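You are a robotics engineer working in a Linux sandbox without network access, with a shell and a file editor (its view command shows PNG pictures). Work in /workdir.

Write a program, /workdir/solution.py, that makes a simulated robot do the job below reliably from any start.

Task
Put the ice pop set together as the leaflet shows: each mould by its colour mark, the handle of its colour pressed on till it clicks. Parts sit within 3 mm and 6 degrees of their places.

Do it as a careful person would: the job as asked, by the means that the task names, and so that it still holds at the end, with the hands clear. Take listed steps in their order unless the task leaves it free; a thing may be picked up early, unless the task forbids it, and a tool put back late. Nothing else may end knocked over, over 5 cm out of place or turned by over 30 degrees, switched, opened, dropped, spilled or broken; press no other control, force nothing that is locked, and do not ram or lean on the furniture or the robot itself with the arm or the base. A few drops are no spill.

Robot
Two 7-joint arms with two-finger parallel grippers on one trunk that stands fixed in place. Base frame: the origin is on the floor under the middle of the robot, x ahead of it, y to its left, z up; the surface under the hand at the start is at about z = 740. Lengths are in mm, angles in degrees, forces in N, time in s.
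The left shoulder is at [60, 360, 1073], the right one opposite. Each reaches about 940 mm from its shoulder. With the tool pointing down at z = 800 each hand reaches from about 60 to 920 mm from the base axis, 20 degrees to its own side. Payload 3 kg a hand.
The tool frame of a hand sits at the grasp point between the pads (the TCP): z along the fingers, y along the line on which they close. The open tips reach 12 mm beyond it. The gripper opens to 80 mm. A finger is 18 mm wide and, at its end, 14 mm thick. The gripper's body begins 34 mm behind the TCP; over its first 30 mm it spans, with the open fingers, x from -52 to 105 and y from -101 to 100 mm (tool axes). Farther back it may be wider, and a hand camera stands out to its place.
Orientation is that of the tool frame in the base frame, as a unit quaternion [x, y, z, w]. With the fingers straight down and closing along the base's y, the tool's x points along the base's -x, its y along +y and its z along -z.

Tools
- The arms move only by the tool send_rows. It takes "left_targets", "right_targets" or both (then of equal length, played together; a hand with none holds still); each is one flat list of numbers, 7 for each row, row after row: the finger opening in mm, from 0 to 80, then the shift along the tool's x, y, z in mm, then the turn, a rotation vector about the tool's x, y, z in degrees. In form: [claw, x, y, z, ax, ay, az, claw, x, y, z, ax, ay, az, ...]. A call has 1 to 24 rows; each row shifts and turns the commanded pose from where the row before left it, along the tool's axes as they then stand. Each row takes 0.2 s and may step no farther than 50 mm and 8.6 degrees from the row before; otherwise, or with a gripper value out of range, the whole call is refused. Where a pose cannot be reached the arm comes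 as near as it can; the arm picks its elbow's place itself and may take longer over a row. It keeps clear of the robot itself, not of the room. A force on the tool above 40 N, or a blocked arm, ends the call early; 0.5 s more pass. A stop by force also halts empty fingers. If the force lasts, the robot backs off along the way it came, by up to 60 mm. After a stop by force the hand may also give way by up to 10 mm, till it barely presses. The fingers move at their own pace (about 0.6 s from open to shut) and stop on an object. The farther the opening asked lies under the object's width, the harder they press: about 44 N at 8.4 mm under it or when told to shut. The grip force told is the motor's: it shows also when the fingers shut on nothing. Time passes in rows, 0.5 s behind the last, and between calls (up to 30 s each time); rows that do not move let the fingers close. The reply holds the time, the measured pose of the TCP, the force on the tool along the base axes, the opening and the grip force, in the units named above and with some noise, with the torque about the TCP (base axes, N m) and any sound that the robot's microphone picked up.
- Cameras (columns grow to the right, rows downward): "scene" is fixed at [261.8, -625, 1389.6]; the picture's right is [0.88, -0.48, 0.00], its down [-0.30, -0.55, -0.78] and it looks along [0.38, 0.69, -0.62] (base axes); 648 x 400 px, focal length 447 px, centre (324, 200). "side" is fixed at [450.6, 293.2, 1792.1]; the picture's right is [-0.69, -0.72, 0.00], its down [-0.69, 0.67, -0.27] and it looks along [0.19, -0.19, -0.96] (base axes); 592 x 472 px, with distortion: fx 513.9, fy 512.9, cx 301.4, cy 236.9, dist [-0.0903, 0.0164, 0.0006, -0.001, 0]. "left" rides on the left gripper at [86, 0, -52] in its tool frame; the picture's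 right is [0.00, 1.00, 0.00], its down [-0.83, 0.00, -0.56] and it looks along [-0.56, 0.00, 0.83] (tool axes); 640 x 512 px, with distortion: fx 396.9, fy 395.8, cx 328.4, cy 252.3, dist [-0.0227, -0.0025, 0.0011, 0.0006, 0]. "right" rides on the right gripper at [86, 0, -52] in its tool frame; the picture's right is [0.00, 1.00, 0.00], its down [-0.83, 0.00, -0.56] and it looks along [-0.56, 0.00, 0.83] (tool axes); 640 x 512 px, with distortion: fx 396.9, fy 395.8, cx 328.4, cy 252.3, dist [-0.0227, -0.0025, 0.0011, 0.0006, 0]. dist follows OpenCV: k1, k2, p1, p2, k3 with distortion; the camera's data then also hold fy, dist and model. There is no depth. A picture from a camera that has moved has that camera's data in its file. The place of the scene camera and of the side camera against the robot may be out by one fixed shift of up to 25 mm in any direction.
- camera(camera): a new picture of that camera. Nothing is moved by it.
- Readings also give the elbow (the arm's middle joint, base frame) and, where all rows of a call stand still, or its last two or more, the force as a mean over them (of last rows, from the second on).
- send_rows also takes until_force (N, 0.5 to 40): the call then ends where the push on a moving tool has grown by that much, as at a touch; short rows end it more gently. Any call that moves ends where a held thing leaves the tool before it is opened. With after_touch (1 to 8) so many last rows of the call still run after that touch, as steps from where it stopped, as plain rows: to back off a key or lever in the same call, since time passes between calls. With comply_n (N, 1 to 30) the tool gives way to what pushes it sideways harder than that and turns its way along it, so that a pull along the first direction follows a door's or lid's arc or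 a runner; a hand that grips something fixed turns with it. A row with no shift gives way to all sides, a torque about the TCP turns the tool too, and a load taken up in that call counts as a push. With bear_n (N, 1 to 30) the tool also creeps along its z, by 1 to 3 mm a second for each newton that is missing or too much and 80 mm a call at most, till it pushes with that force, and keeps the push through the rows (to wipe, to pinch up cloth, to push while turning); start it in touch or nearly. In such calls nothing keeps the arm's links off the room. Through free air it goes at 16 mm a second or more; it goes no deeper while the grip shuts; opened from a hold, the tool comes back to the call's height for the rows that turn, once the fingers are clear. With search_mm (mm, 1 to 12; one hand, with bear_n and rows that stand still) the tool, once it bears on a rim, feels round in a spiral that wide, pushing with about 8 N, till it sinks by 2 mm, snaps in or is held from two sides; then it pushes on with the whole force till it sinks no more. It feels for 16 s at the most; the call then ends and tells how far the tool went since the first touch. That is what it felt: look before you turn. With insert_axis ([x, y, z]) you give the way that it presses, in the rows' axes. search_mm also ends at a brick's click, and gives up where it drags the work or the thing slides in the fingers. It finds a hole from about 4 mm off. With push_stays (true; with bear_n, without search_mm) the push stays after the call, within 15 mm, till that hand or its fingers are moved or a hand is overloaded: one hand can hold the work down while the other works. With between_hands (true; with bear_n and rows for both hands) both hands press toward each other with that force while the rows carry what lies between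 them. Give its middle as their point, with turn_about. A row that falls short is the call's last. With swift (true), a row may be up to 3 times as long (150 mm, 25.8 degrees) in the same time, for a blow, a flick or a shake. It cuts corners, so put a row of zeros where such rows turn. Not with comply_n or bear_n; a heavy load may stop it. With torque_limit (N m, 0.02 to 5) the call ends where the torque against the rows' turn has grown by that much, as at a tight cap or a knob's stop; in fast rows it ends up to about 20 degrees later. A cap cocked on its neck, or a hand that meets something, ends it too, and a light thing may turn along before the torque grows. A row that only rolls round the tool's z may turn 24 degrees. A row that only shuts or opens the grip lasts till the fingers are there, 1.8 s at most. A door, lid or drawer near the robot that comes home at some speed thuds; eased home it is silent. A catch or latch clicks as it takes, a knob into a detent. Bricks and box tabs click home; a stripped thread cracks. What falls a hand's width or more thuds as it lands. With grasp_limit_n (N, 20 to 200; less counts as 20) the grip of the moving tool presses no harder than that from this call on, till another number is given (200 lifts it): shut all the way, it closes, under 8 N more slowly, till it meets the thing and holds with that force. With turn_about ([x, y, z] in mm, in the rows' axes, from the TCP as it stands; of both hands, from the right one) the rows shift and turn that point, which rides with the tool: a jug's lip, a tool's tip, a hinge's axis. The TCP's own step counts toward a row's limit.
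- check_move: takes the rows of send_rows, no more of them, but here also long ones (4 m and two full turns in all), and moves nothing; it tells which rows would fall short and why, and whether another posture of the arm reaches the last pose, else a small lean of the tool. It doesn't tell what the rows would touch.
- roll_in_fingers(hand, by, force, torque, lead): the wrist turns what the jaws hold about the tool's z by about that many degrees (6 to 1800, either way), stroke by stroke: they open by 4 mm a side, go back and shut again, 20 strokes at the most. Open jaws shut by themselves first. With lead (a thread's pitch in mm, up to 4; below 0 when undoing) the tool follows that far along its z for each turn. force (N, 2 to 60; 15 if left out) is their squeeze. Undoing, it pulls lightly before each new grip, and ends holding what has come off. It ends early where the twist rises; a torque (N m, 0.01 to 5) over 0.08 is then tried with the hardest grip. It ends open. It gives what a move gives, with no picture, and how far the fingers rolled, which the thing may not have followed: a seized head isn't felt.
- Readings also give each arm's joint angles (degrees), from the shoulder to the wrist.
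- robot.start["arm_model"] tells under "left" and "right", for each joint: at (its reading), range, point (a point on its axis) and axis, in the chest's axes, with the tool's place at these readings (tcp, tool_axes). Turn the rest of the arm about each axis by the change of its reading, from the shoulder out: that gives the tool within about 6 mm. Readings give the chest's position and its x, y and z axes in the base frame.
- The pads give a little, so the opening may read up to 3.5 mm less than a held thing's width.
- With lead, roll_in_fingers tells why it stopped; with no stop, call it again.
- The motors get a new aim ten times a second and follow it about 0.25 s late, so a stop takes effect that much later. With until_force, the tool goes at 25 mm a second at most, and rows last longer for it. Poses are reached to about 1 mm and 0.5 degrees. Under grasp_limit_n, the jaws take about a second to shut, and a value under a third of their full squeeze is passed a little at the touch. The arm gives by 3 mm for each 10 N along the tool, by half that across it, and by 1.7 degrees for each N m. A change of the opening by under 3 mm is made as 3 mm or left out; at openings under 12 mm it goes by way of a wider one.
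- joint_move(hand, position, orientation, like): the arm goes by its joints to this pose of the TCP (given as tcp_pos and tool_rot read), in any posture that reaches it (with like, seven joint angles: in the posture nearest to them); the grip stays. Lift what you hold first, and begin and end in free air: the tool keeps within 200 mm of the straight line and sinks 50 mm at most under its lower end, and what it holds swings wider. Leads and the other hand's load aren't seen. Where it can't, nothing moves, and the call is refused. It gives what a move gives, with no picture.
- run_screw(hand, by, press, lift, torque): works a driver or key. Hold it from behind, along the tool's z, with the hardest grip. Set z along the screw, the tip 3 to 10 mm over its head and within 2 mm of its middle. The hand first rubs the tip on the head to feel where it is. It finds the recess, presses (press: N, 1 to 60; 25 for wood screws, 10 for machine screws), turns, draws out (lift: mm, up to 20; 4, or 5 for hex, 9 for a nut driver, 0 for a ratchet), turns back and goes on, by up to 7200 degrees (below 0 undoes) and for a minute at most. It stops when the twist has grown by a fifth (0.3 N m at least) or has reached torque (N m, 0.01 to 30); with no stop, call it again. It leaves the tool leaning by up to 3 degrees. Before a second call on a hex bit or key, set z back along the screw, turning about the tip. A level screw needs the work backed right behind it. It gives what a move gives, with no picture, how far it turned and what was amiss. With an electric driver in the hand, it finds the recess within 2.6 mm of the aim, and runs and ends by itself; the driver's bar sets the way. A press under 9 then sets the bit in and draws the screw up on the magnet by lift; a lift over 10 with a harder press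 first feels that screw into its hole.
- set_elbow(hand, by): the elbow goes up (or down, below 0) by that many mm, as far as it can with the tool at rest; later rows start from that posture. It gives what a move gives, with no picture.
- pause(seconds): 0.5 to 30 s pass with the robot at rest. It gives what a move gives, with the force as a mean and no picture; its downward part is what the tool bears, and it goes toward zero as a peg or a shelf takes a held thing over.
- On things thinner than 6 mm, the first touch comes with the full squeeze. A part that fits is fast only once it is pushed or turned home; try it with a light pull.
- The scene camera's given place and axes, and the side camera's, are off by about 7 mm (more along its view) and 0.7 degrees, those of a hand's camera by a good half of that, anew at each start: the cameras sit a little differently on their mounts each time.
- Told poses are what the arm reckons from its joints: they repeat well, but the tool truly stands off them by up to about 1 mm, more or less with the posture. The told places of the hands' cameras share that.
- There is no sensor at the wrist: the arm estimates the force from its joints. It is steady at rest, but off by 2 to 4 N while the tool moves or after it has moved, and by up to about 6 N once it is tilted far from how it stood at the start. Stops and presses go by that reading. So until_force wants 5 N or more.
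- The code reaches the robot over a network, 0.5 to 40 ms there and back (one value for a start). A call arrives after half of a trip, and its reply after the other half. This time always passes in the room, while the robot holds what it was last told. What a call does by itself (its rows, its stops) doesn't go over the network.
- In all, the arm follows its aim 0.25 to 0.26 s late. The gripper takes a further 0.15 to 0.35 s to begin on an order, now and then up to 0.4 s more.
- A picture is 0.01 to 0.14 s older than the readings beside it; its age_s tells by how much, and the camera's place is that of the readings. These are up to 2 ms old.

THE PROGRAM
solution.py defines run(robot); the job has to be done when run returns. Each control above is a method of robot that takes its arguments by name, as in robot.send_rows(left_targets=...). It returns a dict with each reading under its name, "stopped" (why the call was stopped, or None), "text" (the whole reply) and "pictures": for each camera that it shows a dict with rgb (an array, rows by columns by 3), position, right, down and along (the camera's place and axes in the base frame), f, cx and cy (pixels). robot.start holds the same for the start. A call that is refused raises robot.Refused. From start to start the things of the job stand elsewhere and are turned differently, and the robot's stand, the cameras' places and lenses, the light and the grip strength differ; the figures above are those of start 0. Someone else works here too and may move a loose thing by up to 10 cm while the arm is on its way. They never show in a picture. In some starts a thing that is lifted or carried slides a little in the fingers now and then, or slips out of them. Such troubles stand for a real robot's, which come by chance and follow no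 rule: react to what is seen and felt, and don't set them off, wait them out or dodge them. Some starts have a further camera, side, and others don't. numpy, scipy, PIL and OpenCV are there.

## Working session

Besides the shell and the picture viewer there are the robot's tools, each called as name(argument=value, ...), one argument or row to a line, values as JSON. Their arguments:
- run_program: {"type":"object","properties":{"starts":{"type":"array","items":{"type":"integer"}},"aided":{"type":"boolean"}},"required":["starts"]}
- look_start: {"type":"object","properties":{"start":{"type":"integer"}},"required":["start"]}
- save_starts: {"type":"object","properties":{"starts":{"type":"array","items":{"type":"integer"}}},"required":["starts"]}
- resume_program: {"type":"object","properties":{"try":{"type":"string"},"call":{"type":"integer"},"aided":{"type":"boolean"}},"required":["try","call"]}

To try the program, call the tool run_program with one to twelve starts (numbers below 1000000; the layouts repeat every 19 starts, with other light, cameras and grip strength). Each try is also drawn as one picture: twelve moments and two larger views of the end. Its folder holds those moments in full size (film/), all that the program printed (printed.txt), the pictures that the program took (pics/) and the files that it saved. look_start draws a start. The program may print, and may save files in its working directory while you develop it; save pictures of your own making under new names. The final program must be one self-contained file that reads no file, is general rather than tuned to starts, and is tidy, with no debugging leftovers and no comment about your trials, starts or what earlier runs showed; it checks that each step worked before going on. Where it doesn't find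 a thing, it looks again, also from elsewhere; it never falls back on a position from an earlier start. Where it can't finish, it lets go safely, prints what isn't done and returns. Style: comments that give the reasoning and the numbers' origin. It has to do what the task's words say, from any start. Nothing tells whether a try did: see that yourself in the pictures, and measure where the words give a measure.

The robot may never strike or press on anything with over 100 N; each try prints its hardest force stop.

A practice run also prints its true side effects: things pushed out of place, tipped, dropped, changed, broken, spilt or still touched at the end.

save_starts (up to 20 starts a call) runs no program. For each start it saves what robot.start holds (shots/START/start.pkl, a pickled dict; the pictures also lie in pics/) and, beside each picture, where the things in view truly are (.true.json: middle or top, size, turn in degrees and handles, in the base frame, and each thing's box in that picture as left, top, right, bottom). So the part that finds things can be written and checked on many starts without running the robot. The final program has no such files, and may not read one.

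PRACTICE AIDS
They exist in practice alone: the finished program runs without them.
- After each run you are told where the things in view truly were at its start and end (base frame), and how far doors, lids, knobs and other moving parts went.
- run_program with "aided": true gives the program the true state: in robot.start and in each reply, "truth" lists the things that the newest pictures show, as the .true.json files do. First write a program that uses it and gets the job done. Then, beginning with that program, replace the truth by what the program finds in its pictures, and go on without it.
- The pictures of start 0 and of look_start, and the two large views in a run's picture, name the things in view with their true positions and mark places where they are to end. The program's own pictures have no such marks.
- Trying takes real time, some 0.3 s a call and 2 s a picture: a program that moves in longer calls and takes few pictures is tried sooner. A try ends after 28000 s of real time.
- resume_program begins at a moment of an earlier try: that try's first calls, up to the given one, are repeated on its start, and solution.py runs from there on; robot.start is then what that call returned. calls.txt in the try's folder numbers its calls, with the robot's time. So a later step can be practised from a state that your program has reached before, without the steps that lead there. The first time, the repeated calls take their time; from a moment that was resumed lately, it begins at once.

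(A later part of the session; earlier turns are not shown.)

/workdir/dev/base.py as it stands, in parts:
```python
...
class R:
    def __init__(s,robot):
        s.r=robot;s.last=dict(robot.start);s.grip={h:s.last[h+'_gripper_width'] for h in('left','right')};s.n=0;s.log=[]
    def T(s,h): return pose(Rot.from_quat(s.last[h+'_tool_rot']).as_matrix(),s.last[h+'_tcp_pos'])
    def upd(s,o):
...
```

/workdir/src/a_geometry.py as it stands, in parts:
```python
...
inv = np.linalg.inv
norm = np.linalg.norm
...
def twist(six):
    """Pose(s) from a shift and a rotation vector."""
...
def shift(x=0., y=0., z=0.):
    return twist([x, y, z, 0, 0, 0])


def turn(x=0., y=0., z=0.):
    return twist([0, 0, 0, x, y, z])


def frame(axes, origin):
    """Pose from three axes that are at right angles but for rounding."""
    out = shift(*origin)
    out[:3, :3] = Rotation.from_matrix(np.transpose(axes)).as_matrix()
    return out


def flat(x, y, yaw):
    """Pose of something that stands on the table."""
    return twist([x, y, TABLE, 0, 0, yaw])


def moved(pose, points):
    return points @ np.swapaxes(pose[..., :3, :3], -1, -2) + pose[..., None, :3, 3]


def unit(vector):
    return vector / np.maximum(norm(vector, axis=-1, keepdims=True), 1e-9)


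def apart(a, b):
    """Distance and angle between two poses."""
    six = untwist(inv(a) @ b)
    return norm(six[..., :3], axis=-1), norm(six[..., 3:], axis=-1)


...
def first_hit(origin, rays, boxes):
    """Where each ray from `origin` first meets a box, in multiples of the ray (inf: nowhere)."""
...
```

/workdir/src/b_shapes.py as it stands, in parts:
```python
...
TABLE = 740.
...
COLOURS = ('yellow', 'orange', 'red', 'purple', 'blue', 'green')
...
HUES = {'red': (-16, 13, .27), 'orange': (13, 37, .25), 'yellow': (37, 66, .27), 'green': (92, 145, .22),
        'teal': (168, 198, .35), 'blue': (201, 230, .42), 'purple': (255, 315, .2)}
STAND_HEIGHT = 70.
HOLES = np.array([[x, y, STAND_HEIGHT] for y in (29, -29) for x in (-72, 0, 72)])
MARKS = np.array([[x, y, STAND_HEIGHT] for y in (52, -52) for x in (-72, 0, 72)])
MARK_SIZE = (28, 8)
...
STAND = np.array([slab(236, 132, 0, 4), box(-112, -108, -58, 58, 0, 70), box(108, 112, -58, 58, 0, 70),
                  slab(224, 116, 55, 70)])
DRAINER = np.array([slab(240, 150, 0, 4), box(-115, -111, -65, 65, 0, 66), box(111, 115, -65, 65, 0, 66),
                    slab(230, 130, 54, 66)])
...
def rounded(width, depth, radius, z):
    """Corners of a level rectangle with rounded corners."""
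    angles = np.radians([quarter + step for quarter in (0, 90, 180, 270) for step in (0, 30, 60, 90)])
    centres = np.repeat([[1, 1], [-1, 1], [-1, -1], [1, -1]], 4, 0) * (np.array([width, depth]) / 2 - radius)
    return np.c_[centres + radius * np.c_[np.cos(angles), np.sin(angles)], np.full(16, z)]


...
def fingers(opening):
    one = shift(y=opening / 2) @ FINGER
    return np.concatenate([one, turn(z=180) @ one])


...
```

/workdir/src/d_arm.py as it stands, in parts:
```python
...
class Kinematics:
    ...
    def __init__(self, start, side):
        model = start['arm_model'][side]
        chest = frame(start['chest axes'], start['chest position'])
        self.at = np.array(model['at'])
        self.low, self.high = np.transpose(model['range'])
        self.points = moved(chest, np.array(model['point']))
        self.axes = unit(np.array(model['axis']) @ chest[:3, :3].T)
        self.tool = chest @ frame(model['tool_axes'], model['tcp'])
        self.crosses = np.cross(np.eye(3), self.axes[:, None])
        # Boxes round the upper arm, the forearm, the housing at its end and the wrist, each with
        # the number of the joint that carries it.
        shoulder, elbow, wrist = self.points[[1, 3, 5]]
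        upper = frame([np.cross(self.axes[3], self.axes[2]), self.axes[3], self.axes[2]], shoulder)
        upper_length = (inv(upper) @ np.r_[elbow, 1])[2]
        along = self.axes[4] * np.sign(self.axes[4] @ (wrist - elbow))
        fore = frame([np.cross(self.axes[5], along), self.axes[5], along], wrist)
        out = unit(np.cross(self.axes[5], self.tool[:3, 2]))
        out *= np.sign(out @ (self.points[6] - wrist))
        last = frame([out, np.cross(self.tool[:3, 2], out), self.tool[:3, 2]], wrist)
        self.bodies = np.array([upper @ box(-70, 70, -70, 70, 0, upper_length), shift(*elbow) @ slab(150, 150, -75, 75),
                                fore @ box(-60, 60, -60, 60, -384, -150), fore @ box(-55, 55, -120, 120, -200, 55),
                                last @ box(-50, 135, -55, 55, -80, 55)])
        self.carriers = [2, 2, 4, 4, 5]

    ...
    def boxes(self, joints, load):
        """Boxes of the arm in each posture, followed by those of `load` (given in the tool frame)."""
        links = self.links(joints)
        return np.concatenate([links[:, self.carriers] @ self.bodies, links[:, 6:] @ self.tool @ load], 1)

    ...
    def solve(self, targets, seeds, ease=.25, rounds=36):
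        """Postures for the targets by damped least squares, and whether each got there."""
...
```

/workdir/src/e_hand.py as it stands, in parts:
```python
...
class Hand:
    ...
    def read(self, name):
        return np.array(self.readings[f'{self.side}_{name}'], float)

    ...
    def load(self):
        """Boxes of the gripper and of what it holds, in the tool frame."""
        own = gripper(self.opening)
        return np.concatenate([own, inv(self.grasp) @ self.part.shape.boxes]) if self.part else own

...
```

```bash
cd /workdir
cat > src/c_vision.py <<'EOF'

# ---------------------------------------------------------------------------------------------
# Seeing
# ---------------------------------------------------------------------------------------------

class Camera:
    """What is learnt about a hand camera: its colour cast and how it sits on its mount."""

    def __init__(self):
        self.gains = None
        self.error = np.zeros(6)


class View:
    """One picture, freed of distortion and colour cast. `robot` holds the boxes of arms and loads."""

    def __init__(self, picture, camera, robot):
        self.camera, self.robot = camera, robot
        self.told = frame([picture['right'], picture['down'], picture['along']], picture['position'])
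        self.focal = np.array([picture['f'], picture.get('fy', picture['f'])])
        self.centre = np.array([picture['cx'], picture['cy']])
        lens = np.array([[self.focal[0], 0, self.centre[0]], [0, self.focal[1], self.centre[1]], [0, 0, 1]])
        rgb = cv2.undistort(np.ascontiguousarray(picture['rgb']), lens, np.array(picture.get('dist', np.zeros(5)), float))
        self.size = np.array(rgb.shape[1::-1])
        if camera.gains is None:
            # A camera's first picture looks down, so most of its pale pixels are grey table.
            high, low = rgb.max(2), rgb.min(2)
            grey = np.median(rgb[(low > .7 * high) & (high > 50) & (high < 230)], 0)
            camera.gains = grey.mean() / grey
        self.rgb = np.clip(rgb * camera.gains, 0, 255).astype(np.uint8)
        hue, saturation, value = cv2.split(cv2.cvtColor(
            cv2.GaussianBlur(self.rgb.astype(np.float32) / 255, (0, 0), .8), cv2.COLOR_RGB2HSV))
        hue = (hue + 30) % 360 - 30
        # The least chroma, 4 % of full scale, is above the grain in dark shadows.
        self.masks = {name: (hue > low) & (hue <= high) & (saturation > least) & (saturation * value > .04)
                      for name, (low, high, least) in HUES.items()}
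        self.masks['any'] = np.any([self.masks[colour] for colour in COLOURS], 0)
        self.masks['pale'] = (saturation < .2) & (value > .45)

    @property
    def pose(self):
        return self.told @ twist(self.camera.error)

    def pixels(self, local):
        return local[..., :2] / np.maximum(local[..., 2:], 5) * self.focal + self.centre

    def project(self, points):
        return self.pixels(moved(inv(self.pose), points))

    def rays(self, pixels):
        return np.c_[(pixels - self.centre) / self.focal, np.ones(len(pixels))] @ self.pose[:3, :3].T

    def inside(self, pixels, border=4):
        return ((pixels > border) & (pixels < self.size - 1 - border)).all(-1)

    def sees(self, points, blockers):
        """Which points are in the picture and not behind one of the boxes."""
        seen = self.inside(self.project(points))
        origin = self.pose[:3, 3]
        seen[seen] = first_hit(origin, points[seen] - origin, blockers) > .995
        return seen

    def at(self, image, pixels):
        column, row = np.moveaxis(np.clip(np.round(pixels), 0, self.size - 1).astype(int), -1, 0)
        return image[row, column]

    def silhouette(self, pieces, pose, grow=0):
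        image = np.zeros(self.size[::-1], np.uint8)
        for piece in pieces:
            corners = np.clip(self.project(moved(pose, piece)), -2000, 3000)
            cv2.fillConvexPoly(image, cv2.convexHull(np.round(corners * 8).astype(np.int32)), 1, shift=3)
        return cv2.dilate(image, np.ones((2 * grow + 1,) * 2, np.uint8)) > 0


class Sight:
    """A view prepared for one thing: the pixels of its colour, what may hide it, and the pixels
    that tell nothing because something else of the same colour is there. `slack` is how far the
    view's place may be out (the arms are true to about 1 mm)."""

    def __init__(self, view, colour, blockers, twins=(), slack=1.):
        self.view, self.blockers, self.slack = view, blockers, slack
        self.twins = np.zeros(view.size[::-1], bool)
        for pieces, pose in twins:
            self.twins |= view.silhouette(pieces, pose, grow=3)
        self.mask = view.masks[colour] & ~self.twins
        self.unsure = self.twins | (view.masks['any'] & ~view.masks[colour])
        self.soft = cv2.GaussianBlur(view.masks[colour].astype(np.float32), (0, 0), .8)

    def outline(self, pieces, pose):
        """Points of the visible outline, 3 px apart: in the thing's frame, in the picture, and normals."""
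        to_camera = inv(self.view.pose) @ pose
        hulls, found = [], []
        for piece in pieces:
            local = moved(to_camera, piece)
            if local[:, 2].min() < 20:
                continue
            corners = self.view.pixels(local)
            start = cv2.convexHull(corners.astype(np.float32), returnPoints=False)[:, 0]
            end = np.roll(start, -1)
            sides = corners[end] - corners[start]
            lengths, normals = norm(sides, axis=1), unit(sides[:, ::-1] * [1, -1])
            hulls.append((normals, (normals * corners[start]).sum(1)))
            ends = np.cumsum(lengths)
            way = np.arange(1.5, ends[-1], max(3, ends[-1] / 250))
            side = np.searchsorted(ends, way)
            share = (1 - (ends[side] - way) / lengths[side])[:, None]
            points = piece[start[side]] * (1 - share) + piece[end[side]] * share
            found.append(np.c_[points, self.view.pixels(moved(to_camera, points)), normals[side]])
        kept = [np.zeros((0, 7))]
        for own, rows in enumerate(found):
            for normals, offsets in hulls[:own] + hulls[own + 1:]:
                for out in (0, 3):
                    rows = rows[((rows[:, 3:5] + out * rows[:, 5:]) @ normals.T - offsets).max(1) > .3]
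            kept.append(rows)
        rows = np.vstack(kept)
        rows = rows[self.view.sees(moved(pose, rows[:, :3]), self.blockers)
                    & ~self.view.at(self.twins, rows[:, 3:5] + 2 * rows[:, 5:])]
        return rows[:, :3], rows[:, 3:5], rows[:, 5:]

    def edges(self, pieces, pose, reach):
        """Outline points, where the picture has their edge, its normals, and how many were sought."""
        points, pixels, normals = self.outline(pieces, pose)

        def across(image, steps):
            spots = pixels[:, None] + steps[..., None] * normals[:, None]
            return ndimage.map_coordinates(image, [spots[..., 1], spots[..., 0]], float, order=1, mode='nearest')

        # The nearest place where the colour ends ...
        steps = np.arange(-reach - .5, reach + .6, .5)
        mask = across(self.soft, steps[None])
        fall = mask[:, :-2] - mask[:, 2:]
        best = np.argmax(np.minimum(fall, .4) - np.abs(steps[1:-1]) * .003 + fall * .1, 1)
        rough = steps[1:-1][best]
        # ... and, finer than a pixel, where the inner and the outer colour are mixed half and half.
        colours = np.stack([across(self.view.rgb[..., k], rough[:, None] + np.arange(-3, 3.1, .5))
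                            for k in range(3)], -1)
        outer = colours[:, -2:].mean(1, keepdims=True)
        contrast = colours[:, :2].mean(1, keepdims=True) - outer
        share = np.clip(((colours - outer) * contrast).sum(-1) / np.maximum((contrast ** 2).sum(-1), 1), 0, 1)
        fine = np.where(norm(contrast[:, 0], axis=1) > 25, np.clip(share.sum(1) * .5 - 3.25, -1.5, 1.5), 0)
        good = fall[np.arange(len(best)), best] > .28
        return points[good], (pixels + (rough + fine)[:, None] * normals)[good], normals[good], len(points)

    def overlap(self, shape, pose):
        """Areas in mm^2: where the part shows as expected, where it is missing, and what sticks out."""
        view = self.view
        origin = view.pose[:3, 3]
        depth = (inv(view.pose) @ pose)[2, 3]
        if depth < 40:
            return np.zeros(3)
        drawn = view.silhouette(shape.pieces, pose)
        core = ndimage.binary_erosion(drawn) & ~self.mask & ~self.unsure
        missing = np.argwhere(core[::2, ::2])[:, ::-1] * 2
        rays = view.rays(missing)
        hidden = first_hit(origin, rays, self.blockers) < np.minimum(first_hit(origin, rays, pose @ shape.boxes), depth + 55)
        shown = drawn & self.mask
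        _, patches = cv2.connectedComponents(self.mask.astype(np.uint8))
        beyond = ~view.silhouette(shape.pieces, pose, grow=2) & np.isin(patches, np.unique(patches[shown]))
        return np.array([shown.sum(), 4 * (~hidden & view.inside(missing)).sum(), beyond.sum()]) * (depth / view.focal[0]) ** 2


def refine(pieces, pose, sights, reach=8., spread=(20, 20, 20, 20, 20, 20), pivot=None, rounds=8):
    """Fit a pose so that the outline lies on the pictures' edges.

    `spread` says how far the pose may be out, along and about the axes of `pivot`. Returns the pose
    and the share of the visible outline that has its edge within 1.5 px or half a millimetre.
    """
    pivot = pose if pivot is None else pivot
    fixed, six = inv(pivot) @ pose, np.zeros(6)
    stiffness = np.diag(1 / np.square(spread))
    for count in range(rounds):
        pose = pivot @ twist(six) @ fixed
        within = max(3., reach * .62 ** count)
        normal, pull, close, sought = stiffness.copy(), -stiffness @ six, 0, 0
        for sight in sights:
            points, targets, normals, tried = sight.edges(pieces, pose, within)
            view = sight.view
            to_camera = inv(view.pose) @ pivot
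            levers = moved(twist(six) @ fixed, points)
            local = moved(to_camera, levers)
            misses = ((targets - view.pixels(local)) * normals).sum(1)
            scaled = normals * view.focal / local[:, 2:]
            rates = np.c_[scaled, -(scaled * local[:, :2]).sum(1) / local[:, 2]] @ to_camera[:3, :3]
            rates = np.c_[rates, np.cross(levers - six[:3], rates) * np.pi / 180]
            # Each view may be shifted as a whole by its slack; that shift is solved for and left out.
            offset = np.zeros(3)
            for _ in range(2):
                left = misses - rates[:, :3] @ offset
                weights = .3 / (1 + (left / max(.7, within / 3)) ** 2)
                block, push = rates.T @ (rates * weights[:, None]), rates.T @ (weights * misses)
                give = inv(block[:3, :3] + np.eye(3) / sight.slack ** 2)
                offset = give @ push[:3]
            normal += block - block[:, :3] @ give @ block[:3]
            pull += push - block[:, :3] @ offset
            close += (np.abs(misses - rates[:, :3] @ offset) < np.maximum(1.5, .5 * view.focal[0] / local[:, 2])).sum()
            sought += tried
        six = six + np.linalg.solve(normal, pull)
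    return pivot @ twist(six) @ fixed, close / max(sought, 30)


def agreement(shape, pose, sights):
    """How well a pose explains the colour patches (0 to 1), and how much of the part shows, in mm^2."""
    shown, missing, beyond = np.sum([sight.overlap(shape, pose) for sight in sights], 0)
    return shown / (shown + missing + beyond + 1), shown


def likely_spots(sights, region):
    """Middles of the places in the region where several views agree on the colour, largest first."""
    axes = [np.arange(low, high, 6.) for low, high in region]
    grid = np.stack(np.meshgrid(*axes, indexing='ij'), -1).reshape(-1, 3)
    shows = []
    for sight in sights:
        pixels = sight.view.project(grid)
        wide = cv2.dilate(sight.mask.astype(np.uint8), np.ones((7, 7), np.uint8)) > 0
        shows.append(sight.view.inside(pixels) & sight.view.at(wide, pixels))
    chosen = np.flatnonzero(np.sum(shows, 0) >= 2)
    votes = np.zeros(len(chosen))
    for sight, shown in zip(sights, shows):
        seen = sight.view.sees(grid[chosen], sight.blockers) & ~sight.view.at(sight.unsure, sight.view.project(grid[chosen]))
        votes += np.where(shown[chosen], 1., -2.) * seen
    solid = np.zeros(len(grid))
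    solid[chosen] = np.where(votes >= 2, votes, 0)
    solid = solid.reshape([len(axis) for axis in axes])
    labels, count = ndimage.label(solid, np.ones((3, 3, 3)))
    names = np.arange(1, count + 1)
    names = names[np.argsort(-ndimage.sum(solid, labels, names))]
    return [np.array(region)[:, 0] + 6 * np.array(ndimage.center_of_mass(solid, labels, name))
            for name in names[:3] if (labels == name).sum() >= 12]


def coarse_poses(shape, spot, sights):
    """The best few poses near a spot, from many orientations pulled onto the colour patches."""
    poses = shift(*spot) @ np.array(
        [turn(z=yaw) @ turn(x=tilt) @ turn(z=roll) for tilt, yaws, rolls in
         ((0, 1, 8), (45, 8, 4), (85, 16, 4), (108, 16, 4), (145, 6, 3), (180, 1, 4))
         for yaw in np.arange(yaws) * 360 / yaws for roll in np.arange(rolls) * 180 / rolls])
    prepared = []
    for sight in sights:
        view = sight.view
        origin, middle = view.pose[:3, 3], view.project(spot[None])[0]
        scale = norm(spot - origin) / view.focal[0]
        _, patches, stats, centres = cv2.connectedComponentsWithStats(sight.mask.astype(np.uint8))
        near = np.flatnonzero((norm(centres - middle, axis=1) * scale < 55) & (stats[:, 4] * scale ** 2 > 40))
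        pixels = np.argwhere(np.isin(patches, near[near > 0]))[:, ::-1]
        if len(pixels) < 40:
            continue
        # For each pixel the nearest one of the colour, and (coarser) the depth of what may hide the part.
        nearest = np.stack(ndimage.distance_transform_edt(~sight.mask, return_distances=False, return_indices=True)[::-1], -1)
        coarse = np.stack(np.meshgrid(*(np.arange(0, size + 3, 4) for size in view.size)), -1)
        front = first_hit(origin, view.rays(coarse.reshape(-1, 2)), sight.blockers).reshape(coarse.shape[:2])
        prepared.append((len(pixels), sight, pixels[np.linspace(0, len(pixels) - 1, 60).astype(int)], nearest, front))
    prepared = sorted(prepared, key=lambda entry: -entry[0])[:4]
    if not prepared:
        return []
    for keep in (300, 300, 300, 100, 100, 100, 40, 40, 40, 40, 40, 16):
        normal, pull, cost = np.tile(np.diag([.3] * 3 + [.1] * 3), (len(poses), 1, 1)), np.zeros((len(poses), 6)), 0
        for _, sight, pixels, nearest, front in prepared:
            view = sight.view
            to_camera = inv(view.pose) @ poses
            local = moved(to_camera, shape.points)
            drawn = view.pixels(local)
            cell = np.clip(drawn / 4 + .5, 0, np.array(front.shape[::-1]) - 1).astype(int)
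            seen = view.inside(drawn) & ~view.at(sight.unsure, drawn) & (front[cell[..., 1], cell[..., 0]] > local[..., 2] - 4)
            # Points of the part are pulled into the patch, and pixels of the patch pull their nearest point.
            closest = ((drawn ** 2).sum(-1)[:, None] - 2 * pixels @ np.swapaxes(drawn, 1, 2)).argmin(2)
            which = np.c_[np.tile(np.arange(len(shape.points)), (len(poses), 1)), closest]
            local = np.take_along_axis(local, which[..., None], 1)
            goals = np.concatenate([view.at(nearest, drawn), np.broadcast_to(pixels, closest.shape + (2,))], 1)
            gaps = (goals - view.pixels(local)) / view.focal * local[..., 2:]
            misses = np.maximum(0, norm(gaps, axis=-1) - np.r_[np.full(len(shape.points), .7), np.full(len(pixels), 2.5)])
            counts = np.c_[seen, np.full(closest.shape, 2.5)]
            cost = cost + (counts * np.log1p((misses / 2) ** 2)).sum(1)
            weights = counts * np.where(misses > 0, 1, .02) / (1 + (misses / 10) ** 2)
            ways = unit(gaps)
            rates = np.concatenate([ways, -(ways * local[..., :2]).sum(-1, keepdims=True) / local[..., 2:]], -1) @ to_camera[:, :3, :3]
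            rates = np.concatenate([rates, np.cross(shape.points[which], rates) * np.pi / 180], -1)
            normal += np.swapaxes(rates, 1, 2) @ (rates * weights[..., None])
            pull += (rates * (weights * misses)[..., None]).sum(1)
        cost = cost + 20 * np.maximum(0, TABLE - 3 - moved(poses, shape.points)[..., 2].min(1))
        poses = (poses @ twist(np.linalg.solve(normal, pull[..., None])[..., 0] * 1.3))[np.argsort(cost)[:keep]]
    distinct = []
    for pose in poses:
        if all(change(pose, other) > 10 for other in distinct):
            distinct.append(pose)
    return distinct[:4]


def change(pose, other):
    """Roughly how far any point of a part moves between two poses, half turns about z aside."""
    distance, angle = apart(pose, np.array([other, other @ turn(z=180)]))
    return (distance + angle * .7).min()


def search(shape, sights, region):
    """The part's pose in the region and how well it fits (0 to 1), or (None, 0)."""
    best, best_score = None, 0.
    for spot in likely_spots(sights, region):
        near = [sight for sight in sights if sight.view.inside(sight.view.project(spot[None]), -40)[0]]
        for pose in coarse_poses(shape, spot, near):
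            pose, on_edges = refine(shape.pieces, pose, near)
            explained, area = agreement(shape, pose, near)
            score = explained * (.5 + .5 * on_edges) * min(1, area / 1000)
            if score > best_score:
                best, best_score = pose, score
            if best_score > .9:
                return best, best_score
    return best, best_score


PLAN_GRID = np.stack(np.meshgrid(np.arange(350, 1000, 2.5), np.arange(-650, 650, 2.5), indexing='ij'), -1)


def plan_map(views, name, height):
    """The table seen from above at a height: how many views show a pixel of that mask at each place."""
    points = np.dstack([PLAN_GRID, np.full(PLAN_GRID.shape[:2], TABLE + height)]).reshape(-1, 3)
    total = np.zeros(len(points), np.float32)
    for view in views:
        pixels = view.project(points)
        total += view.inside(pixels) & view.at(view.masks[name], pixels)
    return total.reshape(PLAN_GRID.shape[:2])


def match_plan(layers):
    """Place on the table at which the rectangles of all layers collect most of their maps.

    layers: (map, [(x, y, width, depth, weight), ...]). The pattern must be the same after half a turn.
    """
    cells = np.stack(np.meshgrid(*[np.arange(-60, 61) * 2.5] * 2, indexing='ij'), -1)
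    best = (-np.inf,)
    for yaw in np.arange(0, 180, 2.):
        local = cells @ turn(z=yaw)[:2, :2]
        total = 0
        for image, rectangles in layers:
            kernel = sum(weight * np.clip((np.array([width, depth]) / 2 - np.abs(local - [x, y])).min(-1) / 2.5 + .5, 0, 1)
                         for x, y, width, depth, weight in rectangles)
            total = total + cv2.filter2D(image, -1, kernel.astype(np.float32), borderType=cv2.BORDER_CONSTANT)
        best = max(best, (total.max(), *PLAN_GRID.reshape(-1, 2)[total.argmax()], yaw))
    return flat(*best[1:])


MARK_PIECES = [mark + [[x * MARK_SIZE[0] / 2, y * MARK_SIZE[1] / 2, 0] for x in (1, -1) for y in (1, -1)] for mark in MARKS]
FOOT_PIECES = [np.vstack([rounded(240, 150, 2, 0), rounded(240, 150, 2, 3.5)])]
# Stand and drainer lie flat on the table: only their place and turn are unknown.
ON_TABLE = (20, 20, .3, .1, .1, 10)


def spot_stand(views):
    """Rough pose of the stand: six coloured marks, each with a white rim."""
    colour = [(x, y, width, depth, weight) for x, y, _ in MARKS for width, depth, weight in ((30, 10, 1.5), (56, 14, -.5))]
    white = [(x, y, 30, 10, .5) for x in (-36, 36, -101, 101) for y in (52, -52)] + [(0, 0, 220, 14, .25)]
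    return match_plan([(plan_map(views, 'any', STAND_HEIGHT), colour), (plan_map(views, 'pale', STAND_HEIGHT), white)])


def spot_drainer(views, stand):
    """Rough pose of the drainer: its teal foot plate, which cannot show where its dark top is."""
    foot, top = plan_map(views, 'teal', 3), plan_map(views, 'teal', 66)
    local = moved(inv(stand), np.dstack([PLAN_GRID, np.zeros(foot.shape)]))
    foot[(np.abs(local[..., :2]) < [128, 76]).all(-1)] = 0
    return match_plan([(foot, [(0, 0, 240, 150, 1.5), (0, 0, 256, 166, -.5)]), (top, [(0, 0, 230, 130, -1)])])


def read_marks(stand, sights):
    """The hole that belongs to each colour, or None unless each mark shows a colour of its own."""
    counts = np.zeros((len(COLOURS), len(MARKS)))
    for sight in sights:
        for number, mark in enumerate(MARKS):
            points = moved(stand, mark + [[x, y, .5] for x in range(-10, 11, 4) for y in (-1.5, 1.5)])
            pixels = sight.view.project(points[sight.view.sees(points, sight.blockers)])
            counts[:, number] += [sight.view.at(sight.view.masks[colour], pixels).sum() for colour in COLOURS]
    colours, holes = linear_sum_assignment(counts, maximize=True)
    if (counts[colours, holes] > np.maximum(5, .3 * counts[:, holes].sum(0))).sum() < 5:
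        return None
    return {COLOURS[colour]: HOLES[hole] for colour, hole in zip(colours, holes)}


def calibrate(camera, stand, sights):
    """Find how the camera sits on its mount from its views of the stand's marks; returns the stand."""
    for reach in (12, 6, 3, 3):
        found = [(sight.view, *sight.edges(MARK_PIECES, stand, reach)[:3]) for sight in sights]

        def misses(six_six):
            error, place = twist(six_six[:6]), stand @ twist([*six_six[6:8], 0, 0, 0, six_six[8]])
            off = [((view.pixels(moved(inv(view.told @ error) @ place, points)) - targets) * normals).sum(1)
                   for view, points, targets, normals in found]
            # The mount is out by about 4 mm and 0.4 degrees. As the arm's own error is the same for
            # all points of a view, the many points must not outweigh that.
            return np.concatenate([np.concatenate(off) * .15, six_six[:6] / [4, 4, 6, .4, .4, .4] * .5])

        answer = least_squares(misses, np.r_[camera.error, 0, 0, 0], loss='soft_l1', f_scale=.3).x
        camera.error = answer[:6]
        stand = stand @ twist([*answer[6:8], 0, 0, 0, answer[8]])
    return stand

EOF
cat > dev/env.py <<'EOF'
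import pickle,time,glob,json,sys
exec(''.join(open(f).read() for f in sorted(glob.glob('src/[a-z]_*.py'))))
np.set_printoptions(suppress=True,precision=1,linewidth=180)
def load_survey(f):
    d=pickle.load(open(f,'rb'));cams={s:Camera() for s in('left','right')};V=[]
    for v in d['views']:
        p=dict(v['pic']);p['rgb']=cv2.imdecode(p['rgb'],1);s=v['cam'];rd=v['read']
        tool=frame(Rotation.from_quat(rd[s+'_tool_rot']).as_matrix().T,rd[s+'_tcp_pos'])
        w=View(p,cams[s],tool@fingers(rd[s+'_gripper_width']));w.tag=v['tag'];w.side=s;w.tool=tool;V.append(w)
    return V,cams,{k.replace('ice pop ',''):t for k,t in d['truth'].items()},d['start']
def overlay(view,items,s=1):
    im=cv2.resize(view.rgb[...,::-1],None,fx=s,fy=s,interpolation=cv2.INTER_CUBIC)
    for pcs,T in items:
        for p in pcs:
            if moved(inv(view.pose)@T,p)[:,2].min()<20: continue
            uv=(view.project(moved(T,p))+.5)*s-.5
            cv2.polylines(im,[cv2.convexHull((uv.clip(-3000,3000)*8).astype(np.int32))],True,(255,255,255),1,cv2.LINE_AA,3)
    return im
CUBE=np.array(list(itertools.product((-1,1),repeat=3)),float)
def bx(B): return [moved(b,CUBE) for b in B]
def grid(ims,cols):
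    ims=list(ims)
    while len(ims)%cols: ims.append(np.zeros_like(ims[0]))
    return np.vstack([np.hstack(ims[k:k+cols]) for k in range(0,len(ims),cols)])
def yawof(T): return np.degrees(np.arctan2(T[1,0],T[0,0]))
EOF
cat > dev/t1.py <<'EOF'
exec(open('dev/env.py').read())
out={}
for f in sorted(glob.glob('runs/00[56]*/survey.pkl')):
    V,cams,tr,st=load_survey(f);t=time.time()
    S=spot_stand([v for v in V if v.tag=='stand'])
    res=[]
    for side in cams:
        sg=[Sight(v,'any',v.robot) for v in V if v.side==side and v.tag in('stand','cal')]
        S1,q=refine(MARK_PIECES,S,sg,10,ON_TABLE)
        S1=calibrate(cams[side],S1,sg);S2,q2=refine(MARK_PIECES,S1,sg,3,ON_TABLE);res.append(S2)
        # finger landmarks
        v=[v for v in V if v.side==side][0];g=cv2.GaussianBlur(v.rgb.max(2),(0,0),.7)
        print(f[9:16],side,'err',(S1[:2,3]-tr['stand']['centre'][:2]),round((yawof(S1)-tr['stand']['yaw']+90)%180-90,1),round(q,2),round(q2,2),'cal',cams[side].error.round(2).tolist())
    holes=read_marks(S2,sg)
    D0=spot_drainer([v for v in V if v.side=='right'],S2)
    D,q=refine(FOOT_PIECES,D0,[Sight(v,'teal',np.concatenate([v.robot,S2@STAND,D0@DRAINER[1:]])) for v in V if v.side=='right'],10,ON_TABLE)
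    t_=tr['handle drainer']
    print('     holes',''.join(c[0] for c in sorted(holes,key=lambda c:tuple(holes[c]))),'drainer',D0[:2,3]-t_['centre'][:2],D[:2,3]-t_['centre'][:2],round((yawof(D)-t_['yaw']+90)%180-90,1),round(q,2),round(time.time()-t,1))
    out[f]=(res[0],D,{s:c.error for s,c in cams.items()},holes)
pickle.dump(out,open('my/fix.pkl','wb'))
EOF
python3 dev/t1.py
```

```text
start1/ left err [ 0.6 -1.2] -0.3 0.57 0.94 cal [-0.37, -3.6, -0.92, 0.02, 0.05, 0.05]
start1/ right err [0.6 0.3] 0.1 0.5 0.93 cal [1.04, -2.78, -2.5, 0.09, 0.16, -0.02]
     holes ypobrg drainer [0.  0.5] [1.9 0.4] 0.3 0.84 4.3
start12 left err [ 0.7 -0.4] -0.6 0.29 0.95 cal [-0.65, -4.11, -11.2, -0.2, 0.36, 0.13]
start12 right err [ 0.4 -0.4] -0.4 0.67 0.96 cal [1.38, -2.63, 1.8, 0.04, -0.01, -0.11]
     holes grbopy drainer [-1.5  1. ] [1.  0.2] -0.3 0.8 4.3
start15 left err [0.4 0.5] 0.2 0.58 0.97 cal [0.87, 2.56, 3.53, -0.39, 0.22, 0.03]
start15 right err [ 0.4 -0.1] 0.0 0.73 0.94 cal [-1.16, 0.8, 5.22, -0.03, 0.02, -0.04]
     holes ypobrg drainer [-2.   0.5] [-0.   0.6] -0.6 0.77 4.3
start17 left err [0.6 1. ] 0.1 0.73 0.95 cal [-1.86, 0.15, -3.87, 0.2, -0.06, -0.25]
start17 right err [0.7 1.1] 0.3 0.43 0.94 cal [-2.21, 0.06, 5.77, 0.16, -0.14, -0.59]
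     holes ypobrg drainer [-0.5  3. ] [1.6 1.3] -0.1 0.82 4.3
start18 left err [-1.4  1.7] 0.1 0.21 0.96 cal [1.16, 5.23, -8.83, -0.2, 0.18, 0.06]
start18 right err [-0.2  1.4] 0.3 0.39 0.93 cal [-5.79, 2.01, 0.75, 0.43, 0.02, -0.23]
     holes ypobrg drainer [-1.   1.5] [-0.1  1.3] -0.5 0.77 4.4
start2/ left err [ 0.2 -0.3] -0.3 0.53 0.97 cal [-4.23, 0.57, 3.82, -0.08, -0.07, 0.02]
start2/ right err [ 0.1 -0.5] 0.1 0.37 0.96 cal [0.27, 4.85, -11.47, -0.04, 0.06, 0.07]
     holes ypobrg drainer [-2.  0.] [0.6 0.3] -0.4 0.79 4.3
start4/ left err [-1.9 -0.8] -0.3 0.36 0.97 cal [2.18, -1.86, -5.0, -0.08, 0.33, 0.01]
start4/ right err [ 0.4 -0.3] -0.2 0.48 0.95 cal [2.67, 2.32, -1.22, -0.03, 0.23, -0.05]
     holes grbopy drainer [0.5 1. ] [ 1.9 -0.3] 0.2 0.68 4.4
start6/ left err [-1.  -0.8] 0.1 0.5 0.94 cal [0.35, -1.1, -5.99, 0.25, 0.04, -0.14]
start6/ right err [-0.5 -0.8] 0.7 0.39 0.94 cal [-3.16, 2.08, 5.35, -0.14, 0.05, -0.0]
     holes grbopy drainer [-1.  -0.5] [ 0.9 -1.1] -0.1 0.8 4.3
start7/ left err [ 0.5 -0. ] -0.4 0.76 0.94 cal [-1.07, 1.98, 4.58, 0.07, 0.21, 0.05]
start7/ right err [ 1.  -0.1] -0.2 0.49 0.95 cal [-2.25, -3.36, -0.32, 0.16, -0.12, -0.17]
     holes grbopy drainer [-0.5  2. ] [ 0.7 -0.3] -0.0 0.68 4.3
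start8/ left err [ 0.4 -1. ] -0.0 0.85 0.96 cal [0.0, 1.94, 1.01, 0.53, 0.41, 0.08]
start8/ right err [ 1.1 -1.1] 0.0 0.56 0.91 cal [-0.93, -0.13, 4.96, -0.02, -0.46, 0.03]
     holes ypobrg drainer [-0.5  0.5] [ 1.8 -1. ] 0.5 0.75 4.4
start9/ left err [-2.   0.3] -0.4 0.96 0.97 cal [0.04, -0.16, 0.52, 0.02, 0.06, 0.14]
start9/ right err [-0.9  0.4] -0.1 0.42 0.92 cal [0.23, -2.12, 4.44, 0.34, 0.05, -0.29]
     holes ypobrg drainer [-1.5  0. ] [-0.2 -0.1] 0.7 0.78 4.3
```

```bash
cd /workdir && ls -la . src dev my runs | head -150
```

```text
.:
total 68
drwxr-xr-x  9 agent agent  4096 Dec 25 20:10 .
drwxr-xr-x 22 root  root   4096 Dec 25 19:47 ..
drwxr-xr-x  2 agent agent  4096 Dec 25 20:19 dev
drwxr-xr-x  2 agent agent  4096 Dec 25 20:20 my
drwxr-xr-x  2 agent agent  4096 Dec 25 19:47 pics
drwxr-xr-x 17 agent agent  4096 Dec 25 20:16 runs
drwxr-xr-x 21 agent agent  4096 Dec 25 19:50 shots
-rw-r--r--  1 agent agent 26399 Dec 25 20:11 solution.py
drwxr-xr-x  2 agent agent  4096 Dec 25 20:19 src
drwxr-xr-x  3 agent agent  4096 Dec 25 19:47 start0

dev:
total 52
drwxr-xr-x 2 agent agent 4096 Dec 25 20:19 .
drwxr-xr-x 9 agent agent 4096 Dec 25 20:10 ..
-rw-r--r-- 1 agent agent 2141 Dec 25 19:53 base.py
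-rw-r--r-- 1 agent agent 2614 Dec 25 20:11 collect.py
-rw-r--r-- 1 agent agent  557 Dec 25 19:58 crop.py
-rw-r--r-- 1 agent agent 1420 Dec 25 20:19 env.py
-rw-r--r-- 1 agent agent 7736 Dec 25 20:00 geofit.py
-rw-r--r-- 1 agent agent  128 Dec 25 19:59 load.py
-rw-r--r-- 1 agent agent  467 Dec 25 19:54 mont.py
-rw-r--r-- 1 agent agent 2032 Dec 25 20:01 ortho.py
-rw-r--r-- 1 agent agent 1345 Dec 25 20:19 t1.py
-rw-r--r-- 1 agent agent 1532 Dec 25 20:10 tk.py

my:
total 18900
drwxr-xr-x 2 agent agent    4096 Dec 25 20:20 .
drwxr-xr-x 9 agent agent    4096 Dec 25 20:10 ..
-rw-r--r-- 1 agent agent 1664064 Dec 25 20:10 a.png
-rw-r--r-- 1 agent agent 2853708 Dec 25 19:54 b.png
-rw-r--r-- 1 agent agent 2908556 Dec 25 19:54 c.png
-rw-r--r-- 1 agent agent    9589 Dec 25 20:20 fix.pkl
-rw-r--r-- 1 agent agent    3208 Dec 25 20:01 geo.pkl
-rw-r--r-- 1 agent agent 1077092 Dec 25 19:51 leaf.png
-rw-r--r-- 1 agent agent 3336907 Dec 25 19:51 rights.png
-rw-r--r-- 1 agent agent 2425390 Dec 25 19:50 scenes0.png
-rw-r--r-- 1 agent agent 2310904 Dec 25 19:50 scenes1.png
-rw-r--r-- 1 agent agent 2734570 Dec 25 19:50 scenes2.png

runs:
total 68
drwxr-xr-x 17 agent agent 4096 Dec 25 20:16 .
drwxr-xr-x  9 agent agent 4096 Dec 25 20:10 ..
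drwxr-xr-x  4 agent agent 4096 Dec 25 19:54 002_start0
drwxr-xr-x  4 agent agent 4096 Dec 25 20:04 003_start0
drwxr-xr-x  4 agent agent 4096 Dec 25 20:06 004_start19
drwxr-xr-x  4 agent agent 4096 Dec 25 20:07 004_start38
drwxr-xr-x  4 agent agent 4096 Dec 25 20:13 005_start1
drwxr-xr-x  4 agent agent 4096 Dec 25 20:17 006_start12
drwxr-xr-x  4 agent agent 4096 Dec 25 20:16 006_start15
drwxr-xr-x  4 agent agent 4096 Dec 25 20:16 006_start17
drwxr-xr-x  4 agent agent 4096 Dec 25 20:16 006_start18
drwxr-xr-x  4 agent agent 4096 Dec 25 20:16 006_start2
drwxr-xr-x  4 agent agent 4096 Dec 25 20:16 006_start4
drwxr-xr-x  4 agent agent 4096 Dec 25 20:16 006_start6
drwxr-xr-x  4 agent agent 4096 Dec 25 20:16 006_start7
drwxr-xr-x  4 agent agent 4096 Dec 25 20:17 006_start8
drwxr-xr-x  4 agent agent 4096 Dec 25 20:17 006_start9

src:
total 64
drwxr-xr-x 2 agent agent  4096 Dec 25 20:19 .
drwxr-xr-x 9 agent agent  4096 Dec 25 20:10 ..
-rw-r--r-- 1 agent agent  4857 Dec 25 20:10 a_geometry.py
-rw-r--r-- 1 agent agent  5181 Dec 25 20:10 b_shapes.py
-rw-r--r-- 1 agent agent 21749 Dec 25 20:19 c_vision.py
-rw-r--r-- 1 agent agent  5918 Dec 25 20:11 d_arm.py
-rw-r--r-- 1 agent agent  7829 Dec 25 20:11 e_hand.py
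```

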